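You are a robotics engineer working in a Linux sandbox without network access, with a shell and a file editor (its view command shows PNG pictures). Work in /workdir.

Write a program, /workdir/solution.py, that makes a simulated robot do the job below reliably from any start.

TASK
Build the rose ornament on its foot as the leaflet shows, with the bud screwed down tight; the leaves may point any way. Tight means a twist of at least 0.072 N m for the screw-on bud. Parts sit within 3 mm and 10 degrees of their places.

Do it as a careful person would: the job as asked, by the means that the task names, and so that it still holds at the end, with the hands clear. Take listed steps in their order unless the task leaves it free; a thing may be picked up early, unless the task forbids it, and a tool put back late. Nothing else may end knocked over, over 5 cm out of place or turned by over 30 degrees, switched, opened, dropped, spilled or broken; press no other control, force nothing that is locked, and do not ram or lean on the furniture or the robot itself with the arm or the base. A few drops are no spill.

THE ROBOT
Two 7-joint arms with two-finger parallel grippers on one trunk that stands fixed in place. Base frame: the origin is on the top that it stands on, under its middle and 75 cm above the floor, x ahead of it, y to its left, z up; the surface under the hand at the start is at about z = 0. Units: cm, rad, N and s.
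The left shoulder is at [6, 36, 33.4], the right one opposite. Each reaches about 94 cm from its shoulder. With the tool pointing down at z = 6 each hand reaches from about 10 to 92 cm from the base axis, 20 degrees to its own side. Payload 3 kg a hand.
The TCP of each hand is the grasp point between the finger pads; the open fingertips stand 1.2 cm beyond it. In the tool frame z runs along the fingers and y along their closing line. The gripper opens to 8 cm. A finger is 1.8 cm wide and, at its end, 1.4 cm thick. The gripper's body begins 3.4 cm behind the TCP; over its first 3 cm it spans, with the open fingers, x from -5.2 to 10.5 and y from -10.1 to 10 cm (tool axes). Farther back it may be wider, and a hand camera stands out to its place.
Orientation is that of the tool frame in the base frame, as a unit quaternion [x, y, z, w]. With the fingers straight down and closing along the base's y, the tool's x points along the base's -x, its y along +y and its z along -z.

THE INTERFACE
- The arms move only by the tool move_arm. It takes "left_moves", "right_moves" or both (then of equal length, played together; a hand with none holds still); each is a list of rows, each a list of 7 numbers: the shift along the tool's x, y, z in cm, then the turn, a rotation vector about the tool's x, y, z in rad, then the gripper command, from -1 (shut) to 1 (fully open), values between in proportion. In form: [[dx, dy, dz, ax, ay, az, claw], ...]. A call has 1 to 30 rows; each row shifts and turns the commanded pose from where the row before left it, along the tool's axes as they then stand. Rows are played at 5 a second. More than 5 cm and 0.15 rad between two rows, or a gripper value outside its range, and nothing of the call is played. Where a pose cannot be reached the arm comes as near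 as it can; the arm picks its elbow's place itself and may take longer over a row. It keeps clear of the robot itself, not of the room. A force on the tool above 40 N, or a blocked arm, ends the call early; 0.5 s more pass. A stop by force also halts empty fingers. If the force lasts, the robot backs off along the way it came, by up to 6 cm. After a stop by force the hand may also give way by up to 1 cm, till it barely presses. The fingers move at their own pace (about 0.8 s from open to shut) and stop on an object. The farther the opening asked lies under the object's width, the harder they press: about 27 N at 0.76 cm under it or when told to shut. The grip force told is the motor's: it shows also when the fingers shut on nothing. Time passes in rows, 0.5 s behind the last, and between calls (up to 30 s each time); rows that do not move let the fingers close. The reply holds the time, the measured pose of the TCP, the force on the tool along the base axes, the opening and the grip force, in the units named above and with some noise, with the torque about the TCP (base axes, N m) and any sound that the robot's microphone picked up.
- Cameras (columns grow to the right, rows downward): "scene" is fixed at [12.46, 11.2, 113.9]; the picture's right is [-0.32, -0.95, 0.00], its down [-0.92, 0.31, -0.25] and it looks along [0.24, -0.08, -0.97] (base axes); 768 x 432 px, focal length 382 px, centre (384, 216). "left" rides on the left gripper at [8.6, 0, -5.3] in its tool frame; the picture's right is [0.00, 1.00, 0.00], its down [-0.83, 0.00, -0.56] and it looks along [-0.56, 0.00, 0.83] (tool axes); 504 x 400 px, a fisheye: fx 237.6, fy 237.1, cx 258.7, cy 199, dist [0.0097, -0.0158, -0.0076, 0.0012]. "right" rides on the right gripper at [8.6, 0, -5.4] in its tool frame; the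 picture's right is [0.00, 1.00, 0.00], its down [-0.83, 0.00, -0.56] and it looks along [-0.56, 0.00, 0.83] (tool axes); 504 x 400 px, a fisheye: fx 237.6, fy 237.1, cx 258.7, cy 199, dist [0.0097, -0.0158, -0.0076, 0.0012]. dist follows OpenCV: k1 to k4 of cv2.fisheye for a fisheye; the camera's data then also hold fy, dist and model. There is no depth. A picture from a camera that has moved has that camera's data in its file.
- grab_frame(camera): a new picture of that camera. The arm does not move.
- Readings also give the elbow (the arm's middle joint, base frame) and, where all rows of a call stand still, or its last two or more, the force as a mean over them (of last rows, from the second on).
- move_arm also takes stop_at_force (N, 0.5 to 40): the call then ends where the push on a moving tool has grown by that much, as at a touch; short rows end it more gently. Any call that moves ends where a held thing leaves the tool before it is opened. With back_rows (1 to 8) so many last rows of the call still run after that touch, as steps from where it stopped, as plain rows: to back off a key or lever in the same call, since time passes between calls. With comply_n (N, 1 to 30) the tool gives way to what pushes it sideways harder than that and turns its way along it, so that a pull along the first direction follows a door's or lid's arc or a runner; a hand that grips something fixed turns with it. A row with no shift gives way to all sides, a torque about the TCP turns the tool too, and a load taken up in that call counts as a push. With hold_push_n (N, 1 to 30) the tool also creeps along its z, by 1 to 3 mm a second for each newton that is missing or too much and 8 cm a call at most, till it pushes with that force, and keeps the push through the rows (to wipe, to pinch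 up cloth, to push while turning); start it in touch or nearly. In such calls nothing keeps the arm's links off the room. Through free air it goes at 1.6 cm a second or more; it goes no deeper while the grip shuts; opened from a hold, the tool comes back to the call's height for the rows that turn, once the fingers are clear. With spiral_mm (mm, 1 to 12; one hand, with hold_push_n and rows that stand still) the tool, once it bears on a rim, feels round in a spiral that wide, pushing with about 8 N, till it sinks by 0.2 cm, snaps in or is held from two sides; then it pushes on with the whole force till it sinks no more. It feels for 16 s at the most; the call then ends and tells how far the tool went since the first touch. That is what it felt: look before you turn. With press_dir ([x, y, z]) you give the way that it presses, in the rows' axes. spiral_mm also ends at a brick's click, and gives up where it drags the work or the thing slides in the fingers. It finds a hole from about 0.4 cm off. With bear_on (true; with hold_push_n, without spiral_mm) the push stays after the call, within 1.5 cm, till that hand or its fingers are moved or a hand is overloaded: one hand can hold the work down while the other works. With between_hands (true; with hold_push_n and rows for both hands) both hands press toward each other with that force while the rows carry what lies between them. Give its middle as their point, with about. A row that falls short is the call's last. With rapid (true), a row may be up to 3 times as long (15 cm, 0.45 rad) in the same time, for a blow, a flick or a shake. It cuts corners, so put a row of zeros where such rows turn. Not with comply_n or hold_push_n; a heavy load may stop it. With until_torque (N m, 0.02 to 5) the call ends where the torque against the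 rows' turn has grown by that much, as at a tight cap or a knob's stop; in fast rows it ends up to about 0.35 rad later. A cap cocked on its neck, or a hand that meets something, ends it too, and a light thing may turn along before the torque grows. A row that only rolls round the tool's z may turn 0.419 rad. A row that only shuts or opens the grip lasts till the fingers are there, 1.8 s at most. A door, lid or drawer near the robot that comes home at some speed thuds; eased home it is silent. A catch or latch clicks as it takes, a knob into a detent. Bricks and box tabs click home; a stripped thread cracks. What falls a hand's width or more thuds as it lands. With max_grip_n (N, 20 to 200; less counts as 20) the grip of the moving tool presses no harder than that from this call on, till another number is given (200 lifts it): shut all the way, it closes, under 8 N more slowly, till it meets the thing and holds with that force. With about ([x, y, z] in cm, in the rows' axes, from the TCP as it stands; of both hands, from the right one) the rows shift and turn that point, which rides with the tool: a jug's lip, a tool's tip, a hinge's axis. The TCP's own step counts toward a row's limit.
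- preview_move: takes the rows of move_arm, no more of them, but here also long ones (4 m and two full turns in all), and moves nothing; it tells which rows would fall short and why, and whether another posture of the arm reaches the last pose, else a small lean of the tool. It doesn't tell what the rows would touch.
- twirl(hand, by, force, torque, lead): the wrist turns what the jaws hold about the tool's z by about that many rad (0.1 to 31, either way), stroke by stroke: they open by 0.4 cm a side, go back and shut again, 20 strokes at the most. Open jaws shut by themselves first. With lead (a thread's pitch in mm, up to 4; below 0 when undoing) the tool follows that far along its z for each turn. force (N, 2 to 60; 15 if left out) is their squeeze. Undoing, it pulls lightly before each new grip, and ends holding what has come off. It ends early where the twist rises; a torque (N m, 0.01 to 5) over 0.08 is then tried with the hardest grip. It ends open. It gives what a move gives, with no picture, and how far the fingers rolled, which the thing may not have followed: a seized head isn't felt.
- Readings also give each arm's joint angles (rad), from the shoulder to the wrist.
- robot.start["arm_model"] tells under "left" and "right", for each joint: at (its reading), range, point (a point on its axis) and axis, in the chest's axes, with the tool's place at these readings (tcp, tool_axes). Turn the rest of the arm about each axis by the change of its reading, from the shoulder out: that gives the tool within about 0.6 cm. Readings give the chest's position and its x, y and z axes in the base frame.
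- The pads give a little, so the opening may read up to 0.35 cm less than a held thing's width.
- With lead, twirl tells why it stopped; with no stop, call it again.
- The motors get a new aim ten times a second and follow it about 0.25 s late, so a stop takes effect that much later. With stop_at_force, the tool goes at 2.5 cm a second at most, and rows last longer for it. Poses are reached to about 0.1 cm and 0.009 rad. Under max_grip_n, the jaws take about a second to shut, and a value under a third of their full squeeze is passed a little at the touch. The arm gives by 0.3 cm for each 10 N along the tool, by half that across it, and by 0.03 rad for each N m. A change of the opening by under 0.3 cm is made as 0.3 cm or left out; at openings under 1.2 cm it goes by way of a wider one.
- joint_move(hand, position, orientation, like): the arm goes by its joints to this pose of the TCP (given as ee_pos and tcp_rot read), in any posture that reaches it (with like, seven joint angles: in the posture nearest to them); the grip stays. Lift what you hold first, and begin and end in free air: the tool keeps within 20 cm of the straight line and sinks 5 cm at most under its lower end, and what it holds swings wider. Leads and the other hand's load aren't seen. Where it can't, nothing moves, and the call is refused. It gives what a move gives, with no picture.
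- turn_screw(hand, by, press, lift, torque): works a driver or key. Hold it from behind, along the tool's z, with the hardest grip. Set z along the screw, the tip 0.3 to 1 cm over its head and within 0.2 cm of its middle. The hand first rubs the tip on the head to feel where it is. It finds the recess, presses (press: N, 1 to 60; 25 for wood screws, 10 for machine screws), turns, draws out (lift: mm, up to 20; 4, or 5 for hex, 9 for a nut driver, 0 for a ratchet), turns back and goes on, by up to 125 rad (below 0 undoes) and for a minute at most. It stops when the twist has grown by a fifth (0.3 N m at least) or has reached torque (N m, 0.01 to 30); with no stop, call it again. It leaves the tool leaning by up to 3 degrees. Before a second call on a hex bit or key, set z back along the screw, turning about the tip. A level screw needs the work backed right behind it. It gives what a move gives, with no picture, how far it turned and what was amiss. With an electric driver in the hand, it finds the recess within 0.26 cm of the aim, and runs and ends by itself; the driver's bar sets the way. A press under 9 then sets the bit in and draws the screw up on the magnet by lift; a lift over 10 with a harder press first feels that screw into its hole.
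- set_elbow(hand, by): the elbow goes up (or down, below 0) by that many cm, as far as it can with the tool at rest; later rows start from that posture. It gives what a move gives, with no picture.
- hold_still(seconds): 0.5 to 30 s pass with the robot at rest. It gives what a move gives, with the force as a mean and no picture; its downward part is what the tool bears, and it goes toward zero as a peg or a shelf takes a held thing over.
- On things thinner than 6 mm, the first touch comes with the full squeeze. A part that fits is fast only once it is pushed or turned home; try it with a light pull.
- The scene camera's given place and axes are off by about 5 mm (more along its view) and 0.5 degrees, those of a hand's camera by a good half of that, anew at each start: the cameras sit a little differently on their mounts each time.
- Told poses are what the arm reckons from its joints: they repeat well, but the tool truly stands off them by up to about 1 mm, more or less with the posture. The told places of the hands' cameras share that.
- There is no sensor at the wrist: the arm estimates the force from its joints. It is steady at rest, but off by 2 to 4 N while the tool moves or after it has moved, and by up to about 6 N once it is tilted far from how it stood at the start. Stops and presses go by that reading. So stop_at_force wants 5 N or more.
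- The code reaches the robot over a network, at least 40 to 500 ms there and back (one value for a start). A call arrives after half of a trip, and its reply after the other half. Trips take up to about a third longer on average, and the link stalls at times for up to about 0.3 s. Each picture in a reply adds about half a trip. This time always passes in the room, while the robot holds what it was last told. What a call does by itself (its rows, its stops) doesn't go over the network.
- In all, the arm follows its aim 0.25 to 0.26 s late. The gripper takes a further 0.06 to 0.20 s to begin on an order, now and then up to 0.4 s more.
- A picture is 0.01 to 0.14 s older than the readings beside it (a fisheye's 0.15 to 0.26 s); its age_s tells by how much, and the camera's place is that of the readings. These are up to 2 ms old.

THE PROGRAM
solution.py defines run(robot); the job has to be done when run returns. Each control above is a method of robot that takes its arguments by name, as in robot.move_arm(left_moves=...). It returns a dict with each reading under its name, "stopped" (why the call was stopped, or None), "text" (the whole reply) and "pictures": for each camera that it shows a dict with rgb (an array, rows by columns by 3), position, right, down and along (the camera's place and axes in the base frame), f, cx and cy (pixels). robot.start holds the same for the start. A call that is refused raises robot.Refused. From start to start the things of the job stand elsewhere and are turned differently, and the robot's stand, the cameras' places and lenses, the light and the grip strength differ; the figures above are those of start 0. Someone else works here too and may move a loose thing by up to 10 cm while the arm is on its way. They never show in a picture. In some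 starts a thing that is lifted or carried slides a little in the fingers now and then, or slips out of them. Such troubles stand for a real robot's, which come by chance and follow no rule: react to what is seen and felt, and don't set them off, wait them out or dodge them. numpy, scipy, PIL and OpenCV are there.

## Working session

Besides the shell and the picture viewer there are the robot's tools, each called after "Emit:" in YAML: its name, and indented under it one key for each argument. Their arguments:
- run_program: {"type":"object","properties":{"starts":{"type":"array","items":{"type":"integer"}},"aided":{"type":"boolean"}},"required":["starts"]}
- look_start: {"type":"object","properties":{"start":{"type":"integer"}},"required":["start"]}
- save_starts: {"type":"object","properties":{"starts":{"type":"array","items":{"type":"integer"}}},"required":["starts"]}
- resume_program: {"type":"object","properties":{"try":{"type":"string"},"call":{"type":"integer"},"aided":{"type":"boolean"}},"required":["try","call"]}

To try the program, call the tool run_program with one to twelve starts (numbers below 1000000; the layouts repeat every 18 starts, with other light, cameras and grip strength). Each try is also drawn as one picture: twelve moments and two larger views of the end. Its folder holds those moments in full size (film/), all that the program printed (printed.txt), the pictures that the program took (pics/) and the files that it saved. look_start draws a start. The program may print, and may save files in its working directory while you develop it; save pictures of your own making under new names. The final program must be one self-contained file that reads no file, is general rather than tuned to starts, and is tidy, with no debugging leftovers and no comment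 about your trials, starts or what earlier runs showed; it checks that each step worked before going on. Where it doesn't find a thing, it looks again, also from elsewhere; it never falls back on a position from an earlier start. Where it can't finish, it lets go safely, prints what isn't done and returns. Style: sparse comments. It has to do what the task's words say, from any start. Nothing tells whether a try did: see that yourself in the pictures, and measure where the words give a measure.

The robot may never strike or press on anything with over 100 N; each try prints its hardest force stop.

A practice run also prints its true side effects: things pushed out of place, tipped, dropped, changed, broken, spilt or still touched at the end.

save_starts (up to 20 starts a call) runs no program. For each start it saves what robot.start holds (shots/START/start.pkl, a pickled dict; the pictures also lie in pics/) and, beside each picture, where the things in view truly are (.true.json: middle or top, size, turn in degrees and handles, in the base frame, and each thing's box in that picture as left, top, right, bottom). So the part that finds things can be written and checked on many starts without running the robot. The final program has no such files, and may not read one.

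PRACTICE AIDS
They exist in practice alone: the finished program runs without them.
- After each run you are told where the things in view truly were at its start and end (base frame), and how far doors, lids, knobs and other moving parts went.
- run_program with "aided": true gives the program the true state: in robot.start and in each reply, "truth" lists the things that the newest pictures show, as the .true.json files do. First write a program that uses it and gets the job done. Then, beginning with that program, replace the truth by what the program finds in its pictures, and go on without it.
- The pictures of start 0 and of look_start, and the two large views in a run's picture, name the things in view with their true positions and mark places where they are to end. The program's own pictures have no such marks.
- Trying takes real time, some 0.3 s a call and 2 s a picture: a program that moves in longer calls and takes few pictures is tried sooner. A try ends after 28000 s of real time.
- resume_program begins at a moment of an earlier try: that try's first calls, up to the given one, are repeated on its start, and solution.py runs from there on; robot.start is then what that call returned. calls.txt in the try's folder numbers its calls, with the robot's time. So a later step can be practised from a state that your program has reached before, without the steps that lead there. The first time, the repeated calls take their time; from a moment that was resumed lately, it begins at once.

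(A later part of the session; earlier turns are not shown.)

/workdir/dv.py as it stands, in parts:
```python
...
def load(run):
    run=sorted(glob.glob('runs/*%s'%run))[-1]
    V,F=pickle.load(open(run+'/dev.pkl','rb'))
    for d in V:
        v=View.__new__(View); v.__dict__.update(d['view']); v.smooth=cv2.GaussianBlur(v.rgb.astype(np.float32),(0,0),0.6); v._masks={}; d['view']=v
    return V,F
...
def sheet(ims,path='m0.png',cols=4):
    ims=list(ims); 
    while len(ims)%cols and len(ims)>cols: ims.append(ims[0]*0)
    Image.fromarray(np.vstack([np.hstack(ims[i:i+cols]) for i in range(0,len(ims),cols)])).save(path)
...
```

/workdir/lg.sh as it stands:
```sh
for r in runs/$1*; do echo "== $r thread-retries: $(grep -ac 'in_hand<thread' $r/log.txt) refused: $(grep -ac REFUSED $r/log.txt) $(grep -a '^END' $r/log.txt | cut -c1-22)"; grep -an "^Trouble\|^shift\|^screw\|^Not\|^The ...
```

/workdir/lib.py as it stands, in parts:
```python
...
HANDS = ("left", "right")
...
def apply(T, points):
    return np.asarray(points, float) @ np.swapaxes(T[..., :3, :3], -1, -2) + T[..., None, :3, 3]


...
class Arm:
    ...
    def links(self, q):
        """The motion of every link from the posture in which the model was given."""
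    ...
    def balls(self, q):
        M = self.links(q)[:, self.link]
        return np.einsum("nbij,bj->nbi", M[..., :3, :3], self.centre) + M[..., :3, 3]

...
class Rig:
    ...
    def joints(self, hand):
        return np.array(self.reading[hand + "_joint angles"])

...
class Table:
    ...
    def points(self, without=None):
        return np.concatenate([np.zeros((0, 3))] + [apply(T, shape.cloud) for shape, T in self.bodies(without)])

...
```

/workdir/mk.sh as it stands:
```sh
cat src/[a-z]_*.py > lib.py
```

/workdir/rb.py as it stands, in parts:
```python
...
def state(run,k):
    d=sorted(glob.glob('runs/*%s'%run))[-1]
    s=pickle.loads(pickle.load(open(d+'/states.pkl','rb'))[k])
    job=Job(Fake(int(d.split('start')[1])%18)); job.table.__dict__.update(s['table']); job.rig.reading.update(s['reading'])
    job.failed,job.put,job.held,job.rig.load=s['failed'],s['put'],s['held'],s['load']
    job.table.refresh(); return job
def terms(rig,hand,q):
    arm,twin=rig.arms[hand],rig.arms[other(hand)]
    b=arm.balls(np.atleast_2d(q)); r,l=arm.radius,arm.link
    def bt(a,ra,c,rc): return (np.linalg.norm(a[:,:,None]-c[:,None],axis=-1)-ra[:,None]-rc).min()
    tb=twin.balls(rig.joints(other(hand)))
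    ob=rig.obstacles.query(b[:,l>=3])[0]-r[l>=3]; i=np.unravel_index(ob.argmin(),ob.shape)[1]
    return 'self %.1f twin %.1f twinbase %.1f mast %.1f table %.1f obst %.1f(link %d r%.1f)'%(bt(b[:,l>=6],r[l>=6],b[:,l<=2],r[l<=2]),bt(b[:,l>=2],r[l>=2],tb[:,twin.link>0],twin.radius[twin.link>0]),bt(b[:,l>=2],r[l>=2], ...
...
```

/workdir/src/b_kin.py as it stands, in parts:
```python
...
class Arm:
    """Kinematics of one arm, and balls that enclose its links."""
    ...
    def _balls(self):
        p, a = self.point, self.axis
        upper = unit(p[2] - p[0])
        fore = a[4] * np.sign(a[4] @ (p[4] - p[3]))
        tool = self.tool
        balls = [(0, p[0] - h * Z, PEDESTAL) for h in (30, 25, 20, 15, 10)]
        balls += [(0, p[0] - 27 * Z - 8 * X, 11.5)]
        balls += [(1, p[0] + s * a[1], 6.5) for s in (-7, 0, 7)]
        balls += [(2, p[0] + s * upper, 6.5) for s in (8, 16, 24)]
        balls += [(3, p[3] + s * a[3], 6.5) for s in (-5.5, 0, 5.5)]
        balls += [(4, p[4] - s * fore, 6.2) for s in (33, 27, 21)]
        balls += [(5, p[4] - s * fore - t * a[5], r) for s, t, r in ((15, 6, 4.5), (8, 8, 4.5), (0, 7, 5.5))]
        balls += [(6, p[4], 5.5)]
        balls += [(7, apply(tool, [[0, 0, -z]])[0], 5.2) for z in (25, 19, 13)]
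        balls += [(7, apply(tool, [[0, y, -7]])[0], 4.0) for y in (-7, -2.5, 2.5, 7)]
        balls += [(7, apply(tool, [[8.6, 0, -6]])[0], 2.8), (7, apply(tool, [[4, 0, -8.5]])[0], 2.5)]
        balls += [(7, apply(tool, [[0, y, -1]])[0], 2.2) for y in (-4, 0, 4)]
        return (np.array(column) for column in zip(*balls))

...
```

```bash
cd /workdir && cat src/f_fit.py src/h_survey.py x_dev.py
```

```text
BOARD = 0.9
# How far a pose may be off: along x, y and z, then about them.
FLAT = (4, 4, 0.02, 0.008, 0.008, 1.2)
LOOSE = (4, 4, 4, 1.2, 1.2, 1.2)
KNOWN = (0.12, 0.12, 0.12, 0.025, 0.025, 0.025)
THREADED = (0.1, 0.1, 1, 0.03, 0.03, 0.4)
SLIDING = (4, 4, 0.004, 0.001, 0.001, 0.001)


def find_edges(view, colour, pixels, normals, contrast, reach):
    """Where along each normal the picture has the edge, and how sure that is."""
    step = 0.5 if reach < 6 else 1.0
    pad = int(2 / step)
    offsets = np.arange(-int(reach / step) - pad, int(reach / step) + pad + 1) * step
    places = pixels[:, None] + offsets[:, None] * normals[:, None]
    side = normals[:, None, ::-1] * [0.8, -0.8]
    profile = sum(sample(view.smooth, places + k * side) for k in (-1, 0, 1)) / 3
    slope = np.linalg.norm(profile[:, 2:] - profile[:, :-2], axis=-1)[:, pad - 1:len(offsets) - pad - 1] / (2 * step)
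    level = np.linalg.norm(profile, axis=-1)[:, pad:-pad] + 60
    strength = slope / (slope + 0.04 * level)
    if colour is not None:
        inside = sample(view.mask(colour), places)
        change = np.clip(inside[:, :-2 * pad] - inside[:, 2 * pad:], 0, 1)
        strength *= 0.7 + contrast[:, None] * (change - 0.7)
    offsets = offsets[pad:-pad]
    peak = np.zeros(slope.shape, bool)
    peak[:, 1:-1] = (slope[:, 1:-1] >= slope[:, :-2]) & (slope[:, 1:-1] > slope[:, 2:])
    best = (strength * peak * np.exp(-(offsets / reach) ** 2)).argmax(1).clip(1, len(offsets) - 2)
    rows = np.arange(len(best))
    a, b, c = (slope[rows, best + k] for k in (-1, 0, 1))
    shift = np.clip(0.5 * (a - c) / np.minimum(a - 2 * b + c, -1e-6), -1, 1)
    return offsets[best] + step * shift, ramp((strength * peak)[rows, best], 0.08, 0.45)


def nudged(T, about, by):
    """T shifted by by[:3] and turned by by[3:] about a point of the body."""
    centre = apply(T, [about])[0]
    turn = rot(by[3:])
    return pose(turn @ T[:3, :3], centre + by[:3] + turn @ (T[:3, 3] - centre))


def fit(shape, T, views, reaches, spread, hiding=(), riders=()):
    """Moves the shape, and those that ride on it, until their edges lie on the edges in the views.

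    Several views may each be off by a little. Returns the pose and the share of the outline that matched."""
    moved, score = np.zeros(6 + 2 * len(views)), 0.0
    stiffness = np.diag(16 / np.square([*spread, *[0.1 if len(views) > 1 else 1e-3] * 2 * len(views)]))
    for reach in reaches:
        centre = apply(T, [shape.middle])[0]
        bodies = [(shape, T)] + [(rider, T @ offset) for rider, offset in riders]
        terms = []
        for (k, view), (body, U) in itertools.product(enumerate(views), bodies):
            before = [both for both in bodies if both[0] is not body] + list(hiding)
            index, pixels, normals, due, contrast, weight = body.edges(view, U, reach <= 3, before)
            if len(index) < 4:
                continue
            offset, sure = find_edges(view, body.colour, pixels, normals, contrast, reach)
            points = apply(U, body.marks[index])
            d = np.stack([np.einsum("ij,ij->i", view.project(points + 0.01 * e) - pixels, normals) / 0.01
                          for e in (X, Y, Z)], 1)
            slip = np.kron(np.eye(len(views))[k], d @ view.T[:3, :2])
            terms.append((np.concatenate([d, np.cross(points - centre, d), slip], 1), offset, weight * sure, weight * due))
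        if not terms:
            return T, 0.0
        J, e, w, n = (np.concatenate(column) for column in zip(*terms))
        by = np.zeros_like(moved)
        for scale in (0.6, 0.3, 0.2):
            W = J.T * (w / (1 + ((e - J @ by) / max(0.5, scale * reach)) ** 2))
            by = np.linalg.solve(W @ J + stiffness, W @ e - stiffness @ moved)
        moved[:6] += by[:6]
        T = nudged(T, shape.middle, by[:6])
        slack = np.maximum(1.3, 0.07 * np.linalg.norm(J[:, :3], axis=1))
        good = (w > 0) * np.exp(-((e - J @ by) / slack) ** 2)
        score = float(n @ good / (n.sum() + 2))
    return T, score


def colour_match(shape, T, views, hiding=()):
    """How much more of the shape's colour the views show just within its outline than just without."""
    steps, weights = [[0]], [[2]]
    for view in views:
        _, pixels, normals, _, contrast, weight = shape.edges(view, T, False, hiding)
        inside, outside = (sample(view.mask(shape.colour), pixels + k * normals) for k in (-2, 3))
        steps.append(np.clip(inside - outside, 0, 1))
        weights.append(weight * contrast)
    return float(np.average(np.concatenate(steps), weights=np.concatenate(weights)))


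def levelled(shape, T, floor):
    """The nearest pose in which the shape stands or lies squarely on the floor."""
    axis = T[:3, 2]
    level = np.sign(axis[2]) * Z if abs(axis[2]) > 0.7 else unit(axis * [1, 1, 0])
    U = nudged(T, shape.middle, np.concatenate([np.zeros(3), angle_between(axis, level) * unit(np.cross(axis, level))]))
    return shifted(U, (floor - apply(U, shape.points)[:, 2].min()) * Z)


def settle(shape, T, views, reaches, hiding=()):
    """Fits a loose part as lying flat on the table or on a board, or else as leaning. Returns a score and the pose."""
    def judged(start, spread, handicap):
        U, score = fit(shape, start, views, reaches, spread, hiding)
        sunk = max(0, -apply(U, shape.points)[:, 2].min())
        return (score + colour_match(shape, U, views, hiding)) / 2 - handicap - 0.2 * sunk, shifted(U, sunk * Z)

    flat = max((judged(levelled(shape, T, floor), FLAT, 0) for floor in (0, BOARD)), key=first)
    return max(flat, *(judged(start, LOOSE, 0.03) for start in (T, flat[1])), key=first)


def mount_from_pads(views):
    """Where a hand's camera sits on its mount, from where it sees the open fingers' dark pads."""
    view = views[0]
    grey = np.log(np.mean([each.smooth.sum(-1) for each in views], 0) + 30)
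    face, back = view.opening / 2, view.opening / 2 + 0.9
    corners = np.array([[0.9, face, 0.95], [0.9, back, 0.95], [0.9, back, -0.5], [-0.92, back, -0.5], [-0.92, face, -0.5]])
    share = np.linspace(0.15, 0.85, 8)[:, None]
    marks = np.concatenate([a + share * (b - a) for a, b in zip(corners, corners[1:])])
    along = np.repeat(unit(np.diff(corners, axis=0)), 8, 0)
    marks = apply(view.tool, np.concatenate([marks, marks * [1, -1, 1]]))
    along = np.concatenate([along, along * [-1, 1, -1]]) @ view.tool[:3, :3].T
    pixels = view.project(marks)
    normals = unit((view.project(marks + 0.01 * along) - pixels)[:, ::-1] * [1, -1])
    normals *= np.sign(((pixels - view.project(marks.reshape(2, -1, 3).mean(1)).repeat(32, 0)) * normals).sum())
    best = np.zeros(3)
    for step, reach in ((0.2, 3), (0.06, 1.5), (0.015, 0.8)):
        tries = best + step * lattice((-6, 7), (-6, 7), (-6, 7), 1).reshape(-1, 3)
        pixels = view.project(marks - tries[:, None] @ view.T[:3, :3].T)
        score = np.minimum(sample(grey, pixels + reach * normals) - sample(grey, pixels - reach * normals), 0.6).mean(1)
        best = np.average(tries, 0, np.exp((score - score.max()) / 0.01))
    return pose(None, best)


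def stem_yaw(views, foot, low):
    """The turn of the five-sided stem above the given height, from where its corners show."""
    yaws, radius = np.arange(72) * DEG, 0.78
    across, shifts = np.arange(-44, 45) * 0.025, np.arange(-6, 7) * 0.02
    zones = [across < -0.7, np.abs(across) < 0.7, across > 0.7]
    total = np.zeros(len(yaws))
    for view in views:
        toward = (view.eye - foot) * [1, 1, 0]
        far, side = np.linalg.norm(toward), np.cross(Z, unit(toward))
        angle = yaws[:, None] + np.arange(5) * FIFTH - math.atan2(toward[1], toward[0])
        corners = radius * np.sin(angle) * far / (far - radius * np.cos(angle)) + shifts[:, None, None]
        seen = far * np.cos(np.maximum(np.abs(wrap(angle)) - FIFTH / 2, 0)) > radius * math.cos(FIFTH / 2)
        votes = np.zeros((len(shifts), len(yaws)))
        for top in np.arange(15.2, low + 1.9, -2):
            axis = foot + np.arange(top - 2, top, 0.1)[:, None] * Z
            if not view.sees(axis, 0.9).all():
                continue
            strip = np.log(sample(view.smooth, view.project(axis[:, None] + across[:, None] * side)) + 20)
            slope = np.median(np.gradient(strip, axis=1), 0)
            blur = np.linalg.norm(axis[10] - view.eye) / view.focal[0]
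            basis = np.exp(-0.5 * ((across - corners[..., None]) / blur) ** 2) * seen[..., None]
            basis = np.concatenate([basis, np.broadcast_to(zones, basis.shape[:2] + (3, len(across)))], 2)
            along = basis @ slope
            explained = (along * np.linalg.solve(basis @ np.swapaxes(basis, 2, 3) + 0.05 * np.eye(8), along)).sum((2, 3))
            votes -= np.log(1.02 * (slope ** 2).sum() - explained + 1e-9)
        total += votes.max(0)
    return yaws[total.argmax()]


def plain_end(T, view):
    """Above zero where the view shows, at the origin of T, the bud's plain lower end with its one dark hole;
    below zero where it shows the rings of its top."""
    rings = np.array([r * heading(a) for r in (0.62, 0.78, 0.94) for a in np.arange(0, 6.2, 0.2)])
    facing = unit(T[:3, 3] - view.eye) @ T[:3, 2]
    if facing < 0.3 or not view.sees(apply(T, rings)).all():
        return 0.0
    centres = lattice((-0.3, 0.31), (-0.3, 0.31), (0, 0.1), 0.1).reshape(-1, 1, 3)
    face, hole = (np.log(sample(view.smooth[..., 0], view.project(apply(T, centres + k * rings))) + 5) for k in (1, 0.25))
    low, middle, high = np.percentile(face, [10, 50, 90], axis=1)
    depth, unrest = middle - hole.mean(1), high - low
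    return facing * np.clip((depth - unrest)[(depth - 2 * unrest).argmax()], -0.7, 0.7)


def either_way(T, views, hiding):
    """The bud's pose as it is and end for end, each after what speaks for it."""
    spread, ways = (0.3, 0.3, 0.05, 0.02, 0.02, 0.1), []
    for start in (T, T @ pose(rot(math.pi * X), 6.15 * Z)):
        U, score = fit(SHAPES["bud"], start, views, (5, 3, 2, 2), spread, hiding)
        ways.append((3 * score + sum(plain_end(U, view) for view in views), U))
    return ways


CELL = 0.4


def lying_ways(name):
    """The ways in which a part may rest on the table: for each, how usual it is and its turns about the vertical."""
    fold = SHAPES[name].fold
    about_axis = np.arange(0, 2 * math.pi / fold, (24 if name in WALLS else 12) * DEG) if fold else [0.0]
    round_table = np.arange(0, 2 * math.pi if fold else math.pi, 18 * DEG)
    ways = [(0.0, 0, about_axis)]
    if name in WALLS:
        ways += [(0.1, 65, round_table), (0.1, 180, about_axis)]
    elif name == "leaf collar":
        ways += [(0.02, 90, round_table), (0.06, 180, about_axis)]
    elif name == "sepal star":
        ways += [(0.06, 180, about_axis)]
    elif name != "foot":
        ways += [(0.0, 90, round_table)]
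    return [(odd, [rot(yaw * Z) @ rot(tilt * DEG * X) for yaw in yaws]) for odd, tilt, yaws in ways]


def middle_of(name, T):
    return apply(T, [SHAPES[name].middle])[0]


def best_rest(name, T, views, reaches, hiding=()):
    """Settles a part from each of the turns about the vertical that look alike from afar."""
    shape, lying = SHAPES[name], abs(T[2, 2]) < 0.7
    yaws = (-24, 0, 24) if name in WALLS else (0, 45, 90, 135) if lying and name == "short sleeve" else (0,)
    starts = [nudged(T, shape.middle, np.array([0, 0, 0, 0, 0, yaw * DEG])) for yaw in yaws]
    return max((settle(shape, start, views, reaches, hiding) for start in starts), key=first)


class Survey:
    """What a set of views from above tells about the things on the table."""

    def __init__(self, views):
        self.views = views
        self.cells = lattice((-4, 74), (-70, 70), (0.2, 7.4), CELL)
        colours = ("green", "pink", "white", "wood")
        votes = np.zeros(self.cells.shape[:3] + (4,), np.float32)
        for view in views:
            masks = np.stack([view.mask(colour) for colour in colours], -1) * view.open_pixels()[..., None]
            votes += sample(masks, view.project(self.cells))
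        doubt = votes.sum(-1) * 0.25 + votes[..., 3] * 1.5 + 0.25
        self.hull = {colour: votes[..., i] / (0.75 * votes[..., i] + doubt) for i, colour in enumerate(colours[:3])}

    def guesses(self, name):
        """Poses in which the part would fill cells of its colour and have none round it."""
        shape = SHAPES[name]
        hull = np.pad(self.hull[KINDS.get(shape.colour, shape.colour)], ((22, 22), (22, 22), (0, 16)))
        near = np.argwhere(ndimage.maximum_filter(hull.max(2), 3) > 0.55)
        near = near[((near >= 22) & (near < np.array(hull.shape[:2]) - 22)).all(1)]
        if not len(near):
            return []
        strides = np.array([hull.shape[1] * hull.shape[2], hull.shape[2], 1])
        around = lattice((-8.4, 8.5), (-8.4, 8.5), (0, 0.1), CELL).reshape(-1, 3)
        found = []
        for odd, turns in lying_ways(name):
            scores, poses = [], []
            for turn in turns:
                T = pose(turn, -turn @ shape.middle)
                T[2, 3] += 0.6 * (name != "foot") - apply(T, shape.cloud)[:, 2].min()
                cloud = apply(T, shape.cloud)
                apart, nearest = cKDTree(cloud[:, :2]).query(around[:, :2])
                ring = (around + cloud[nearest] * Z)[(apart > 0.7) & (apart < 1.2)]
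                means = []
                for points in (cloud, ring):
                    points = points[::1 + len(points) // 70]
                    offsets = np.round((points - 0.2 * Z) / CELL).astype(int) @ strides
                    means.append(hull.ravel()[(near @ strides[:2])[:, None] + offsets].mean(1))
                scores.append(means[0] - means[1] - odd)
                poses.append(T)
            scores, places = np.array(scores), self.cells[near[:, 0] - 22, near[:, 1] - 22, 0] * [1, 1, 0]
            for _ in range(3):
                i, k = np.unravel_index(scores.argmax(), scores.shape)
                found.append((scores[i, k], odd, shifted(poses[i], places[k])))
                scores[:, np.linalg.norm(places - places[k], axis=1) < 3] = -1
        top = max(score for score, _, _ in found)
        return [guess for guess in found if guess[0] > max(0.3, top - 0.25)]

    def nearest_views(self, point, count=4):
        seeing = [view for view in self.views if view.sees(point[None], 0.5)[0]]
        return sorted(seeing, key=lambda view: np.linalg.norm(view.eye - point))[:count * (len(seeing) > 1)]

    def find(self, names, hiding, refuted):
        """For each named part that is seen, the poses that it may have there, the likeliest first."""
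        ranked = []
        for name in names:
            for _, odd, T in self.guesses(name):
                score, T = best_rest(name, T, self.nearest_views(middle_of(name, T)), (5, 3, 2, 2), hiding)
                doubts = sum(n == name and np.linalg.norm(place - middle_of(name, T)) < 1.5 for n, place in refuted)
                ranked.append((score - odd / 2 - 0.1 * doubts, name, odd, T))
        places, found = {}, {}
        for score, name, odd, T in sorted(ranked, key=first, reverse=True):
            middle = middle_of(name, T)
            owner = [n for n, place in places.items() if np.linalg.norm(place - middle) < 2.2]
            if score > 0.56 and name not in places and not owner:
                places[name], found[name] = middle, [(odd, T)]
            elif owner == [name]:
                found[name].append((odd, T))
        return found

    def uneven(self):
        """Places where the table's top is not plain: the edges of boards, and whatever lies there."""
        places = lattice((20, 68), (-58, 59), (0.4, 0.5), 1.0)[:, :, 0]
        flat = places.reshape(-1, 3)
        seen = np.ma.masked_array([sample(tints(view.rgb) - view.table_tint, view.project(flat)) for view in self.views])
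        seen[~np.array([view.sees(flat, 0.5) for view in self.views])] = np.ma.masked
        tint = np.ma.median(seen, 0).filled(9).reshape(places.shape[:2] + (2,))
        return places[(ndimage.morphological_gradient(tint, (3, 3, 1)).max(-1) > 0.06) | (tint[..., 0] > 8)]

    def clutter(self, known):
        """Points in whatever stands on the table, apart from the known points."""
        cells = lattice((-6, 84), (-78, 78), (1.5, 34), 1.0)
        free, hidden = np.zeros((2,) + cells.shape[:3], np.float32)
        for view in self.views:
            grey = np.log(view.smooth.sum(-1) + 60)
            plain = cv2.morphologyEx(grey, cv2.MORPH_GRADIENT, np.ones((3, 3))) < 0.15
            table = cv2.erode((plain & (view.mask("wood") > 0.5)).astype(np.float32), np.ones((5, 5)))
            room = view.open_pixels()
            votes = sample(np.stack([table * room, (1 - view.covered_by(known)) * room], -1), view.project(cells))
            free += votes[..., 0]
            hidden += votes[..., 1]
        unexplained = (hidden > 1.5) | (cKDTree(known).query(cells, distance_upper_bound=4)[0] > 4)
        filled = (free < 0.5) & unexplained
        return cells[ndimage.binary_dilation(np.logical_and.accumulate(filled, axis=2), iterations=2, mask=filled)]


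# ---- development harness (not part of the solution) ----
import sys, time, pickle, traceback
np.set_printoptions(precision=2, suppress=True, linewidth=220)
TRUE = {'ornament foot':'foot','long stem sleeve':'long sleeve','leaf collar':'leaf collar','short stem sleeve':'short sleeve','sepal star':'sepal star','large petal cup':'large cup','medium petal cup':'medium cup','small petal cup':'small cup','screw-on bud':'bud'}
DEV = dict(views=[], truth={}, fits=[], clock=0)
_run = run
def _callers(n=2, skip=2):
    f = sys._getframe(skip); out = []
    while f and len(out) < n:
        if not f.f_code.co_name.startswith(('<', '_')): out.append(f.f_code.co_name)
        f = f.f_back
    return '<'.join(out)
def _name(shape): return next(n for n, s in SHAPES.items() if s is shape)
def _err(name, T):
    t = DEV['truth'].get(name)
    if t is None: return ''
    sh = SHAPES[name]; c = middle_of(name, T)
    if name == 'foot': c = T[:3, 3] + 8.7 * Z
    c0 = np.array(t['centre'], float)
    if sh.fold == 5:
        R = rot(t['yaw'] * DEG * Z); p = apply(T, sh.points) @ R; c = R @ ((p.min(0) + p.max(0)) / 2) if t['tilt'] < 3 else c
    s = 'err %s tilt %.0f/%s' % (c - c0, math.degrees(angle_between(T[:3, 2], Z)), t['tilt'])
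    if sh.fold == 5 or name == 'foot': s += ' dyaw %.0f' % wrap(math.degrees(math.atan2(T[1, 0], T[0, 0])) - t['yaw'] - 18, 72)
    return s
def _wrap_fit(fn, score_first):
    def g(shape, T, views, *a, **k):
        r = fn(shape, T, views, *a, **k)
        U, sc = r[::-1] if score_first else r
        who = _callers(3)
        if not who.startswith('judged') and 'find<' not in who and not who.endswith('find'):
            name = _name(shape)
            ids = [next((i for i, v in enumerate(DEV['views']) if v['view'] is w), -1) for w in views]
            DEV['fits'].append((who, name, U, ids, sc))
            d = gap(T, U)
            print('   fit#%d %s %s v%s %.2f moved %.2f/%.1f %s' % (len(DEV['fits']) - 1, who.rsplit('<', 1)[0], name, ids, sc, d[0], math.degrees(d[1]), _err(name, U)))
        return r
    return g
fit = _wrap_fit(fit, False); settle = _wrap_fit(settle, True)
class Spy:
    def __init__(s, robot): s._r = robot; s.start = robot.start; s.Refused = robot.Refused; s.n = 0
    def __getattr__(s, k):
        f = getattr(s._r, k)
        def g(**a):
            s.n += 1
            try: r = f(**a)
            except s.Refused as e:
                print('  REFUSED', k, _callers(4), e, a.get('hand'), np.array(a.get('like', 0)), np.array(a.get('position', 0))); raise
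            DEV['clock'] = r.get('clock', 0); DEV['calls'] = s.n
            if k == 'grab_frame' or r.get('truth'):
                for t in r.get('truth') or []:
                    if t['name'] in TRUE: DEV['truth'][TRUE[t['name']]] = t
            h = s.h = a.get('hand') or ('left' if 'left_moves' in a else 'right' if 'right_moves' in a else getattr(s, 'h', 'left'))
            extra = [l for l in r['text'].split('\n') if l.startswith(('sound', 'heard', 'fingers')) or 'sound' in l or 'thud' in l]
            if r.get('stopped') or extra or _callers(1) in ('tighten',) or 'drag' in _callers(4) or (k == 'move_arm' and 'max_grip_n' in a) or 'until_torque' in a:
                print('  call %d %s %s %s F%s M%s w%s %s %s' % (s.n, k, _callers(4), np.array(r.get(h + '_ee_pos', 0)), r.get(h + '_wrist_force'), r.get(h + '_moment'), r.get(h + '_grip_width'), (r.get('stopped') or '')[:110], extra))
            return r
        return g
_look = Rig.look
def look(self, hand):
    v = _look(self, hand); DEV['views'].append(dict(view=v, hand=hand, who=_callers(3), truth=dict(DEV['truth'])))
    for d in DEV['views'][:-16]: d['view'].smooth = d['view']._masks = None
    return v
Rig.look = look
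def _trace(cls, name, show=lambda r: ''):
    f = getattr(cls, name)
    def g(self, *a, **k):
        print('%s %s  t=%.0f call %s cpu %.0f' % (name, [x for x in a if isinstance(x, str)], DEV['clock'], DEV.get('calls'), time.process_time()))
        r = f(self, *a, **k)
        if show(r): print('  ->', show(r))
        return r
    g.__name__ = '_' + name; g.__code__ = g.__code__.replace(co_name='_g')
    setattr(cls, name, g)
_trace(Job, 'add'); _trace(Job, 'shift'); _trace(Job, 'plan_shift', lambda p: p and '%s %s rest %s axis %s' % (p[0].hand, p[0].grasp.kind, p[2][:3, 3], p[2][:3, 2])); _trace(Job, 'screw'); _trace(Job, 'recover'); _trace(Table, 'survey')
_trace(Job, 'thread'); _trace(Job, 'plan_drag', lambda p: '%s by %s lift %s q %s' % (p.hand, p.grasp.kind, p.lift, p.posture))
_take = Job.take
def take(self, name, T, p):
    print('take %s: %s kind %s lift %s q %s' % (name, p.hand, p.grasp.kind, p.lift, p.posture)); return _take(self, name, T, p)
take.__code__ = take.__code__.replace(co_name='_t'); Job.take = take
_recover = Job.recover
DEV['states'] = []
def _rec(self):
    DEV['states'].append(pickle.dumps(dict(table={k: v for k, v in self.table.__dict__.items() if k != 'rig'}, reading={k: v for k, v in self.rig.reading.items() if k.startswith(HANDS)}, failed=self.failed, put=self.put, held=self.held, load=self.rig.load, mount=self.rig.mount, tint=self.rig.table_tint, calls=DEV.get('calls'))))
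    if len(DEV['states']) > MAXT + 1: raise RuntimeError('too many troubles')
    return _recover(self)
Job.recover = _rec
MAXT = 7
def run(robot):
    sys.stdout = open('log.txt', 'w', buffering=1)
    try:
        _run(Spy(robot))
    except Exception:
        traceback.print_exc(file=sys.stdout)
    print('END t=%.0f cpu %.0f' % (DEV['clock'], time.process_time()), {n: (t['centre'], t['yaw'], t['tilt'], t['foot_top_z'][0]) for n, t in DEV['truth'].items()})
    V = [dict(d, view={k: x for k, x in d['view'].__dict__.items() if k not in ('smooth', '_masks')}) for d in DEV['views']]
    pickle.dump((V, DEV['fits']), open('dev.pkl', 'wb')); pickle.dump(DEV['states'], open('states.pkl', 'wb'))
```

```bash
cd /workdir && ls runs/029_start64 runs/029_start64/pics | head -40; cat x_look.py; ./lg.sh 028
```

```text
runs/029_start64:
calls.txt
film
film.png
pics
printed.txt
solution.py

runs/029_start64/pics:
518_scene.json
518_scene.png
519_left.json
519_left.png
520_right.json
520_right.png
def run(robot):
    r=robot.start
    print({k:v for k,v in r.items() if k.startswith('right')})
    for c in ('scene','left','right'): robot.grab_frame(camera=c)
== runs/028_start55 thread-retries: 0 refused: 18 END t=1760 cpu 196 {'f
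11:shift ['bud']  t=0 call 59 cpu 12
62:shift ['short sleeve']  t=0 call 161 cpu 33
65:Trouble: there is no way to get at the short sleeve
81:shift ['short sleeve']  t=0 call 222 cpu 47
93:Trouble: the short sleeve is not where it was seen
109:Trouble: the short sleeve is not where it was seen
132:Trouble: the short sleeve is not where it was seen
139:  call 404 joint_move swing<reach<glance<measure_foot [ 43.78 -13.44  52.62] w8.0  ['heard: thud']
158:shift ['short sleeve']  t=0 call 516 cpu 96
173:shift ['short sleeve']  t=0 call 536 cpu 115
188:shift ['short sleeve']  t=0 call 559 cpu 135
298:screw []  t=0 call 779 cpu 195
310:The rose is built and its bud is tight.
== runs/028_start59 thread-retries: 0 refused: 11 END t=1336 cpu 98 {'fo
12:shift ['bud']  t=0 call 59 cpu 14
19:Trouble: the fingers can't get round the bud
32:shift ['bud']  t=0 call 131 cpu 37
162:Trouble: the bud is not where it was seen
182:shift ['bud']  t=0 call 468 cpu 75
213:screw []  t=0 call 536 cpu 97
225:The rose is built and its bud is tight.
== runs/028_start64 thread-retries: 0 refused: 12 END t=1227 cpu 114 {'f
140:shift ['bud']  t=0 call 300 cpu 43
152:Trouble: the bud is not where it was seen
172:shift ['bud']  t=0 call 377 cpu 61
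188:Trouble: the bud is not where it was seen
208:shift ['bud']  t=0 call 460 cpu 82
223:Trouble: the right arm was stopped: stopped (right hand): the arm was blocked (forearm on something outside); the commanded pose is now 
242:shift ['bud']  t=0 call 518 cpu 101
271:screw []  t=0 call 564 cpu 113
286:The rose is built and its bud is tight.
== runs/028_start69 thread-retries: 60 refused: 19 END t=0 cpu 215 {'foot
44:shift ['short sleeve']  t=0 call 127 cpu 25
59:shift ['short sleeve']  t=0 call 149 cpu 40
70:Trouble: the fingertip does not get on the short sleeve
87:Trouble: the short sleeve is not where it was seen
182:shift ['bud']  t=0 call 458 cpu 88
196:shift ['bud']  t=0 call 477 cpu 95
210:Trouble: the right arm was stopped: stopped (right hand): the arm was blocked (forearm on something outside); the commanded pose is now 
230:shift ['bud']  t=0 call 551 cpu 111
238:Trouble: the bud does not sit in the hand as it should
263:Trouble: the bud does not sit in the hand as it should
282:shift ['bud']  t=0 call 692 cpu 147
396:Trouble: the bud does not go on the stem
432:Trouble: the bud does not sit in the hand as it should
464:shift ['bud']  t=0 call 1070 cpu 191
497:Trouble: the bud does not sit in the hand as it should
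512:    if len(DEV['states']) > MAXT + 1: raise RuntimeError('too many troubles')
514:RuntimeError: too many troubles
== runs/028_start71 thread-retries: 2 refused: 13 END t=1294 cpu 68 {'fo
54:Trouble: the short sleeve can't be put on as it is held
67:Trouble: the short sleeve is not where it was seen
188:screw []  t=0 call 498 cpu 60
196:Trouble: the left hand did not get there: None
210:screw []  t=0 call 553 cpu 67
220:The rose is built and its bud is tight.
```

```bash
cd /workdir && cat runs/029_start64/printed.txt | cut -c1-900 | head; sed -n 200,226p runs/028_start64/log.txt | cut -c1-260; sed -n 455,470p runs/028_start64/calls.txt | cut -c1-220
```

```text
{'right_ee_pos': [29.66, -25.81, 6.68], 'right_tcp_rot': [-0.419, 0.725, -0.272, -0.475], 'right_wrist_force': [3.9, -0.6, -1.7], 'right_moment': [-0.42, 0.22, -0.68], 'right_grip_width': 7.99, 'right_gripper_force': 0.2, 'right_joint angles': [0.651, 0.456, 0.01, 2.431, -0.358, 1.395, -0.096], 'right_elbow': [22.91, -23.0, 58.12]}
   fit#127 fit_ornament<measure_foot foot v[80, 81, 82] 0.63 moved 0.03/9.1 err [-0.06  0.09  0.  ] tilt 0/0 dyaw -3
   fit#128 fit_ornament<measure_foot foot v[80, 81, 82] 0.74 moved 0.02/0.2 err [-0.05  0.1   0.  ] tilt 0/0 dyaw 0
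   fit#129 fit_ornament<measure_foot foot v[80, 81, 82] 0.61 moved 0.02/8.1 err [-0.06  0.09  0.  ] tilt 0/0 dyaw 4
   fit#130 fit_ornament<measure_foot foot v[80, 81, 82] 0.45 moved 0.02/0.2 err [-0.05  0.08  0.  ] tilt 0/0 dyaw 24
add ['bud']  t=0 call 452 cpu 81
   fit#131 best_rest<inspect bud v[83, 84] 0.89 moved 0.39/13.9 err [ 0.12 -0.19 -0.07] tilt 95/89
   fit#132 inspect<add bud v[83, 84] 0.89 moved 0.10/7.4 err [ 0.11 -0.19 -0.09] tilt 94/89
   fit#133 inspect<add bud v[83, 84] 0.91 moved 0.30/26.6 err [-0.01  0.05 -0.05] tilt 89/89
shift ['bud']  t=0 call 460 cpu 82
plan_shift ['bud']  t=0 call 460 cpu 82
plan_drag ['bud']  t=0 call 460 cpu 82
  -> right by [1.56 8.86 0.  ] lift [ 0.    0.   20.76] q [ 0.27 -0.57  0.    2.76 -0.49  1.93 -2.02]
  REFUSED joint_move swing<reach<travel<use it found no way there; nothing moved left [ 0.  -0.9  0.   1.8  0.   1.5  0.7] [31.79 36.   80.52]
  call 467 joint_move swing<reach<travel<drag [ 35.64 -37.27  50.65] F[2.0, 0.2, 0.6] M[-0.06, 0.18, -0.36] w7.99  []
  call 468 joint_move swing<reach<travel<drag [ 23.3  -42.17  32.2 ] F[5.7, 2.0, -2.2] M[-0.54, 0.5, -0.6] w7.99  []
  call 469 move_arm play<jaws<drag<shift [ 23.3  -42.17  32.22] F[5.6, 1.9, -2.1] M[-0.53, 0.49, -0.6] w7.99  []
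  call 470 move_arm play<line<feel<drag [ 23.43 -42.06  17.37] F[2.7, 1.2, -1.7] M[-0.51, 0.26, -0.4] w7.99  []
  call 471 move_arm play<line<feel<drag [ 23.42 -42.07  11.38] F[4.2, -0.6, -1.0] M[-0.35, 0.44, -0.7] w7.99  []
  call 472 move_arm play<line<feel<drag [ 23.37 -42.12   9.36] F[3.1, -0.3, -1.2] M[-0.34, 0.25, -0.66] w7.99 stopped in row 12 (right hand): the force on the tool changed by as much as was asked; the commanded pose now  []
  call 473 move_arm play<line<feel<drag [ 23.42 -42.09   9.35] F[3.4, -0.1, 1.5] M[-0.33, 0.14, -0.6] w7.95 stopped in row 3 (right hand): the force on the tool changed by as much as was asked; the commanded pose now l []
  call 474 move_arm play<line<drag<shift [ 24.93 -33.29   9.14] F[4.7, -2.1, -3.1] M[-0.38, 0.49, -0.84] w7.99  []
add ['bud']  t=811 call 475 cpu 94
  call 477 joint_move swing<reach<glance<inspect [ 30.16 -25.75   6.98] F[2.7, 0.8, -2.9] M[-0.62, 0.19, -0.64] w7.99 stopped (right hand): the arm was blocked (forearm on something outside); the commanded pose is now the measur []
Trouble: the right arm was stopped: stopped (right hand): the arm was blocked (forearm on something outside); the commanded pose is now the measured one
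recover []  t=815 call 477 cpu 94
survey []  t=815 call 477 cpu 94
  REFUSED joint_move swing<reach<travel<use it found no way there; nothing moved right [ 0.   -0.9   0.    1.8   0.    1.5  -0.08] [ 31.79 -36.    80.52]
455 782.7 s joint_move
456 786.2 s joint_move
457 789.0 s joint_move
458 789.7 s move_arm
459 796.3 s move_arm
460 799.3 s move_arm
461 802.3 s move_arm
462 803.5 s move_arm
463 808.8 s move_arm
464 811.0 s move_arm
465 813.2 s joint_move
466 815.4 s joint_move
467 818.1 s joint_move
468 820.6 s joint_move
469 822.6 s joint_move
470 823.9 s joint_move
```

View /workdir/runs/029_start64/pics/518_scene.png

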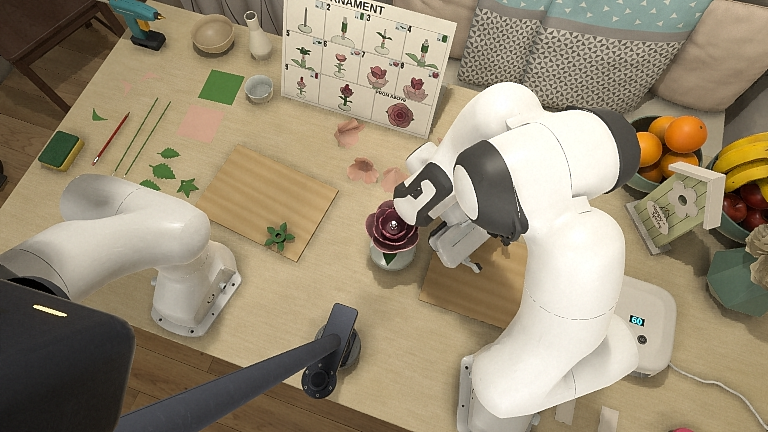

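```bash
cd /workdir && ./mk.sh && cat rb.py dv.py && cat runs/029_start64/pics/518_scene.json && ls shots | head -50 | tr '\n' ' '
```

```text
from dv import *
from t_plan import Fake
def rebuild(run, layout, k):
    """State of the job after survey number k of that run (parts built as the fits tell)."""
    V,F=load(run)
    job=Job(Fake(layout)); t=job.table
    idx=[i for i,d in enumerate(V) if d['who'].startswith('survey')]
    groups=np.split(idx,np.flatnonzero(np.diff(idx)>1)+1)
    g=groups[k]; g=g[-8:]
    last=g[-1]
    foot=None
    for who,name,T,ids,sc in F:
        if ids and max(ids)<=last+3 and min(ids)>=0:
            if name=='foot' and 'measure' in who: foot=T
    t.foot=pose(rot(yaw_of(foot)*Z),foot[:3,3]*[1,1,0])
    best={}
    for who,name,T,ids,sc in F:
        if ids and max(ids)<=last and who.startswith('on_stem') and sc>best.get(name,0.6):
            best[name]=sc; t.built[name]=at_height(inv(t.foot)@T,SEAT[name])
    s=Survey([V[i]['view'] for i in g])
    t.loose=s.find([n for n in SEAT if n not in t.built],t.ornament(),[])
    c=s.clutter(t.points()[::3]); bases=np.array([a.shoulder[:2] for a in job.rig.arms.values()])
    t.clutter=c[np.linalg.norm(c[:,None,:2]-bases,axis=-1).min(1)>11]; t.uneven=s.uneven()
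    for h in HANDS: job.rig.reading[h+'_joint angles']=list(job.rig.rest(h,0))
    t.refresh()
    return job,V,F,len(groups)
def topmap(job,path='m0.png',extra=()):
    t=job.table; im=np.full((90*6,160*6,3),255,np.uint8)
    def px(p): return (int((80-p[1])*6),int((84-p[0])*6))
    for p in t.uneven: cv2.circle(im,px(p),2,(220,220,160),-1)
    for p in t.clutter[np.argsort(t.clutter[:,2])]: cv2.circle(im,px(p),3,(int(200-p[2]*6),)*3,-1)
    for p in t.points(): cv2.circle(im,px(p),1,(255,0,0),-1)
    for p in extra: cv2.circle(im,px(p),6,(0,0,255),2)
    Image.fromarray(im).save(path)

def state(run,k):
    d=sorted(glob.glob('runs/*%s'%run))[-1]
    s=pickle.loads(pickle.load(open(d+'/states.pkl','rb'))[k])
    job=Job(Fake(int(d.split('start')[1])%18)); job.table.__dict__.update(s['table']); job.rig.reading.update(s['reading'])
    job.failed,job.put,job.held,job.rig.load=s['failed'],s['put'],s['held'],s['load']
    job.table.refresh(); return job
def terms(rig,hand,q):
    arm,twin=rig.arms[hand],rig.arms[other(hand)]
    b=arm.balls(np.atleast_2d(q)); r,l=arm.radius,arm.link
    def bt(a,ra,c,rc): return (np.linalg.norm(a[:,:,None]-c[:,None],axis=-1)-ra[:,None]-rc).min()
    tb=twin.balls(rig.joints(other(hand)))
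    ob=rig.obstacles.query(b[:,l>=3])[0]-r[l>=3]; i=np.unravel_index(ob.argmin(),ob.shape)[1]
    return 'self %.1f twin %.1f twinbase %.1f mast %.1f table %.1f obst %.1f(link %d r%.1f)'%(bt(b[:,l>=6],r[l>=6],b[:,l<=2],r[l<=2]),bt(b[:,l>=2],r[l>=2],tb[:,twin.link>0],twin.radius[twin.link>0]),bt(b[:,l>=2],r[l>=2],tb[:,twin.link==0],twin.radius[twin.link==0]),bt(b[:,l>=2],r[l>=2],MAST[None],np.full(len(MAST),5.)),(b[:,l>=3,2]-r[l>=3]).min(),ob.min(),l[l>=3][i],r[l>=3][i])
def why(job,name,T):
    rig,table=job.rig,job.table
    lowest=apply(T,SHAPES[name].points)[:,2].min(); floor=BOARD if lowest>0.5 else 0
    parts,clutter=table.points(without=name)[::2],table.clutter
    C=Counter(); tools=[]; kinds=[]
    for U,g in itertools.product(same_poses(name,T),GRASPS[name]):
        tool=U@g.tool
        if tool[2,2]>-0.5: C['flat']+=1; continue
        back=max(0,floor+0.3-hand_bottom(tool,g.opening))/-tool[2,2]
        if back>(0.75 if g.width>1 else 0.3): C['floor']+=1; continue
        tool=backed(tool,back); near=backed(tool,NEAR)
        way=np.array([tool,backed(tool,NEAR/2),near]+[shifted(P,z*Z) for P in (tool,near) for z in (3,7,12)])
        if hand_gap(way,g.opening,parts).min()<=0.2: C['parts']+=1; continue
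        if hand_gap(way[:3],g.opening,clutter).min()+0.5<=0.2: C['clutter']+=1; continue
        tools.append(tool); kinds.append(g.kind)
    print(name,T[:3,3],T[:3,2],dict(C),len(tools),'left')
    if not tools: return
    tools=np.array(tools)
    for h in HANDS:
        near=backed(tools,NEAR); hover=at_height(near,15*np.ones(len(tools)))
        q,f=rig.arms[h].postures(hover)
        passed,good=rig.follow(h,q,[(hover+near)/2,near,tools,at_height(tools,hover[:,2,3])])
        c1=rig.clearance(h,q,alone=True); c2=rig.clearance(h,passed[:,2],True,True)
        print(' ',h,'ik',f.sum(),'follow',(f&good).sum(),'hover ok',(f&good&(c1>0.5)).sum(),'low ok',(f&good&(c2>0.3)).sum())
        sc=np.where(f&good,np.minimum(c1,c2),-99)
        for i in np.argsort(-sc)[:2]:
            if sc[i]>-99: print('    ',kinds[i],'%.1f %.1f'%(c1[i],c2[i]),terms(rig,h,q[i]))
import pickle,sys,glob
from lib import *
from PIL import Image
np.set_printoptions(precision=2, suppress=True, linewidth=200)
def load(run):
    run=sorted(glob.glob('runs/*%s'%run))[-1]
    V,F=pickle.load(open(run+'/dev.pkl','rb'))
    for d in V:
        v=View.__new__(View); v.__dict__.update(d['view']); v.smooth=cv2.GaussianBlur(v.rgb.astype(np.float32),(0,0),0.6); v._masks={}; d['view']=v
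    return V,F
def overlay(view,items,centre=None,half=None,n=380,inner=True):
    if centre is None:
        M=np.array([[-n/400,0,n/2+n/400*252],[0,-n/400,n]]); k=1
    else:
        c=view.project(centre); h=half/np.linalg.norm(centre-view.eye)*view.focal[0]*1.05
        k=n/(2*h); M=np.array([[-k,0,n/2+k*c[0]],[0,-k,n/2+k*c[1]]])
    im=cv2.warpAffine(view.rgb,M,(n,n),flags=cv2.INTER_CUBIC)
    for sh,T in items:
        idx,px,nr,out,con,w=sh.edges(view,T,inner,[i for i in items if i[0] is not sh])
        for p,o in zip(px@M[:,:2].T+M[:,2],out):
            cv2.circle(im,(int(p[0]*16),int(p[1]*16)),12,(255,255,0) if o else (0,255,255),-1,cv2.LINE_AA,4)
    return im
def sheet(ims,path='m0.png',cols=4):
    ims=list(ims); 
    while len(ims)%cols and len(ims)>cols: ims.append(ims[0]*0)
    Image.fromarray(np.vstack([np.hstack(ims[i:i+cols]) for i in range(0,len(ims),cols)])).save(path)
if __name__=='__main__':
    V,F=load(sys.argv[1]); ims=[]
    for a in sys.argv[2:]:
        if a[0]=='v': ims.append(overlay(V[int(a[1:])]['view'],[])); continue
        who,name,T,ids,sc=F[int(a)]
        sh=SHAPES[name]
        for i in ids:
            if i<0: continue
            if name=='foot': ims.append(overlay(V[i]['view'],[(sh,T),(SHAPES['stem'],T)]))
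            else: ims.append(overlay(V[i]['view'],[(sh,T)],middle_of(name,T),sh.radius*1.15+0.7))
    sheet(ims)
{"position": [-7.77, -13.52, 107.68], "right": [0.3381, -0.9411, 0.0], "down": [-0.8745, -0.3142, -0.3695], "along": [0.3477, 0.1249, -0.9292], "f": 472.1, "cx": 384.0, "cy": 216.0, "age_s": 0.084}0 1 10 11 12 13 14 15 16 17 2 3 4 5 6 7 8 9 
```

```bash
cd /workdir && cat > t32.py <<'E'
from rb import *
import json
job=state('028_start64',3); rig=job.rig; arm=rig.arms['right']
q=np.array([0.651, 0.456, 0.01, 2.431, -0.358, 1.395, -0.096])
print('wrist in tool',apply(inv(arm.tool),[arm.point[4],arm.point[5],arm.point[6]]))
print(terms(rig,'right',rig.joints('right')), rig.joints('right'))
j=json.load(open('runs/029_start64/pics/518_scene.json')); im=cv2.imread('runs/029_start64/pics/518_scene.png')
R=np.array([j['right'],j['down'],j['along']]); 
k=3; im=cv2.resize(im,None,fx=k,fy=k,interpolation=cv2.INTER_CUBIC)
def pr(p):
    c=R@(p-j['position']); return (np.array([j['cx'],j['cy']])+j['f']*c[:2]/c[2]+0.5)*k, j['f']/c[2]*k
for b,r,l in zip(arm.balls(q[None])[0],arm.radius,arm.link):
    if l>=4:
        p,s=pr(b); cv2.circle(im,tuple(map(int,p)),int(r*s),{4:(255,0,0),5:(0,160,0),6:(0,0,255),7:(0,200,200)}[l],1,cv2.LINE_AA)
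for p in job.table.points()[::6]:
    cv2.circle(im,tuple(map(int,pr(p)[0])),1,(255,255,0),-1)
cv2.imwrite('m0.png',im[60*k:330*k,330*k:660*k])
pts=job.table.points(); M=arm.links(rig.joints('right'))[0]
b=arm.balls(rig.joints('right')[None])[0]
d=np.linalg.norm(pts[:,None]-b,axis=-1)-arm.radius
for i in np.argsort(d.min(0))[:5]: print(arm.link[i],arm.radius[i],b[i],d[:,i].min(),pts[d[:,i].argmin()])
print(job.table.built.keys())
E
python3 t32.py
```

```text
wrist in tool [[  8.33   2.84 -20.7 ]
 [  8.33   2.84 -20.7 ]
 [  0.    -0.   -10.  ]]
self 12.3 twin 40.4 twinbase 39.5 mast 25.9 table 5.1 obst 2.8(link 7 r4.0) [ 0.64  0.45  0.02  2.43 -0.36  1.4  -0.08]
7 5.2 [ 38.86 -10.78  14.72] 4.189633675162008 [30.6  -6.89 16.92]
6 5.5 [ 37.12 -12.11  23.41] 4.957095824710679 [30.01 -7.82 17.06]
7 4.0 [ 27.31 -16.68   9.74] 5.285812921512827 [26.1  -7.76 12.01]
7 2.2 [ 27.13 -22.93   7.32] 5.492963891345352 [ 25.33 -29.27   3.34]
7 5.2 [41.62 -6.05 17.17] 5.582991840476912 [30.86 -5.73 16.5 ]
dict_keys(['long sleeve', 'leaf collar', 'short sleeve', 'sepal star', 'large cup', 'medium cup', 'small cup'])
```

View /workdir/m0.png

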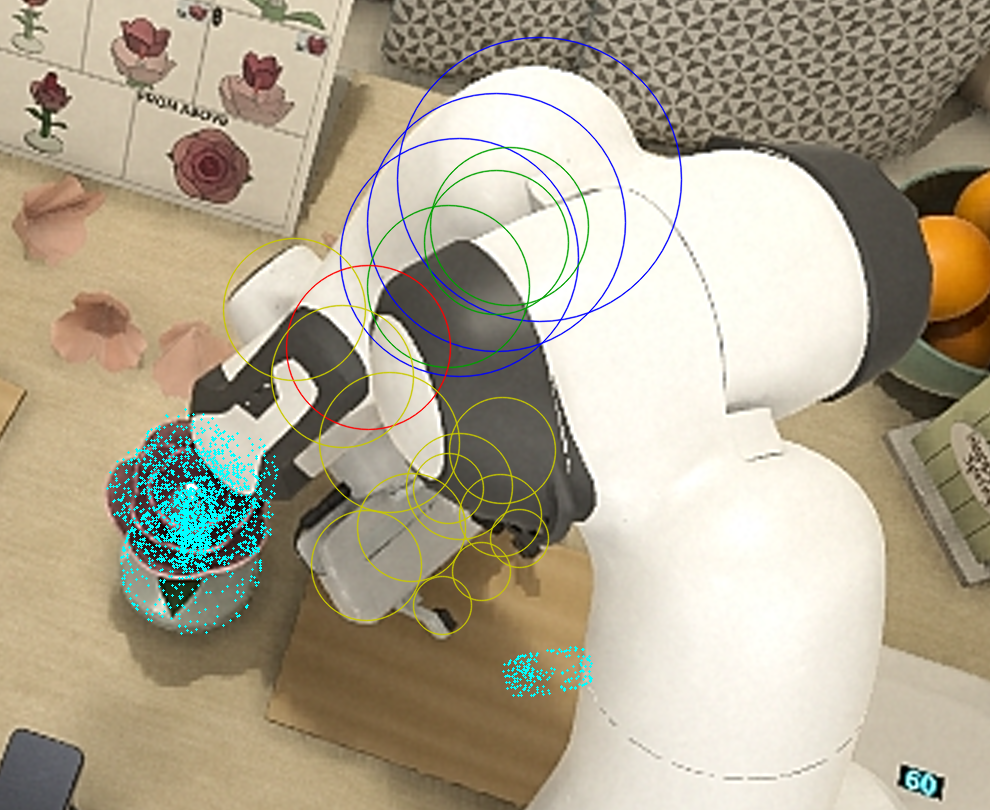

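```bash
cd /workdir && sed -i 's/p\[4\] - s \* fore - t \* a\[5\]/p[4] - s * fore + t * a[5]/' src/b_kin.py && ./mk.sh && python3 t32.py && cat > t33.py <<'E'
from rb import *
ims=[]
for L in (10,3,7,13):
    s=pickle.load(open('shots/%d/start.pkl'%L,'rb')); j=s['pictures']['scene']; k=1
    im=np.ascontiguousarray(j['rgb']); R=np.array([j['right'],j['down'],j['along']])
    for h in HANDS:
        arm=Arm(s,h); q=np.array(s[h+'_joint angles'])
        for b,r,l in zip(arm.balls(q[None])[0],arm.radius,arm.link):
            c=R@(b-j['position']); p=(np.array([j['cx'],j['cy']])+j['f']*c[:2]/c[2])*k
            if l>=3 and l<7 or r>5 and l==7: cv2.circle(im,tuple(map(int,p)),int(r*j['f']/c[2]*k),{3:(0,0,0),4:(0,0,255),5:(0,160,0),6:(255,0,0),7:(200,200,0)}[l],1,cv2.LINE_AA)
    ims.append(im)
sheet(ims,'m1.png',2)
E
python3 t33.py
```

```text
wrist in tool [[  8.33   2.84 -20.7 ]
 [  8.33   2.84 -20.7 ]
 [  0.    -0.   -10.  ]]
self 12.3 twin 33.6 twinbase 35.2 mast 25.9 table 5.1 obst 0.2(link 5 r5.5) [ 0.64  0.45  0.02  2.43 -0.36  1.4  -0.08]
5 5.5 [31.24 -8.36 22.81] 0.21079320957728953 [27.76 -5.87 19.03]
7 5.2 [ 38.86 -10.78  14.72] 4.189633675162008 [30.6  -6.89 16.92]
6 5.5 [ 37.12 -12.11  23.41] 4.957095824710679 [30.01 -7.82 17.06]
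7 4.0 [ 27.31 -16.68   9.74] 5.285812921512827 [26.1  -7.76 12.01]
7 2.2 [ 27.13 -22.93   7.32] 5.492963891345352 [ 25.33 -29.27   3.34]
dict_keys(['long sleeve', 'leaf collar', 'short sleeve', 'sepal star', 'large cup', 'medium cup', 'small cup'])
```

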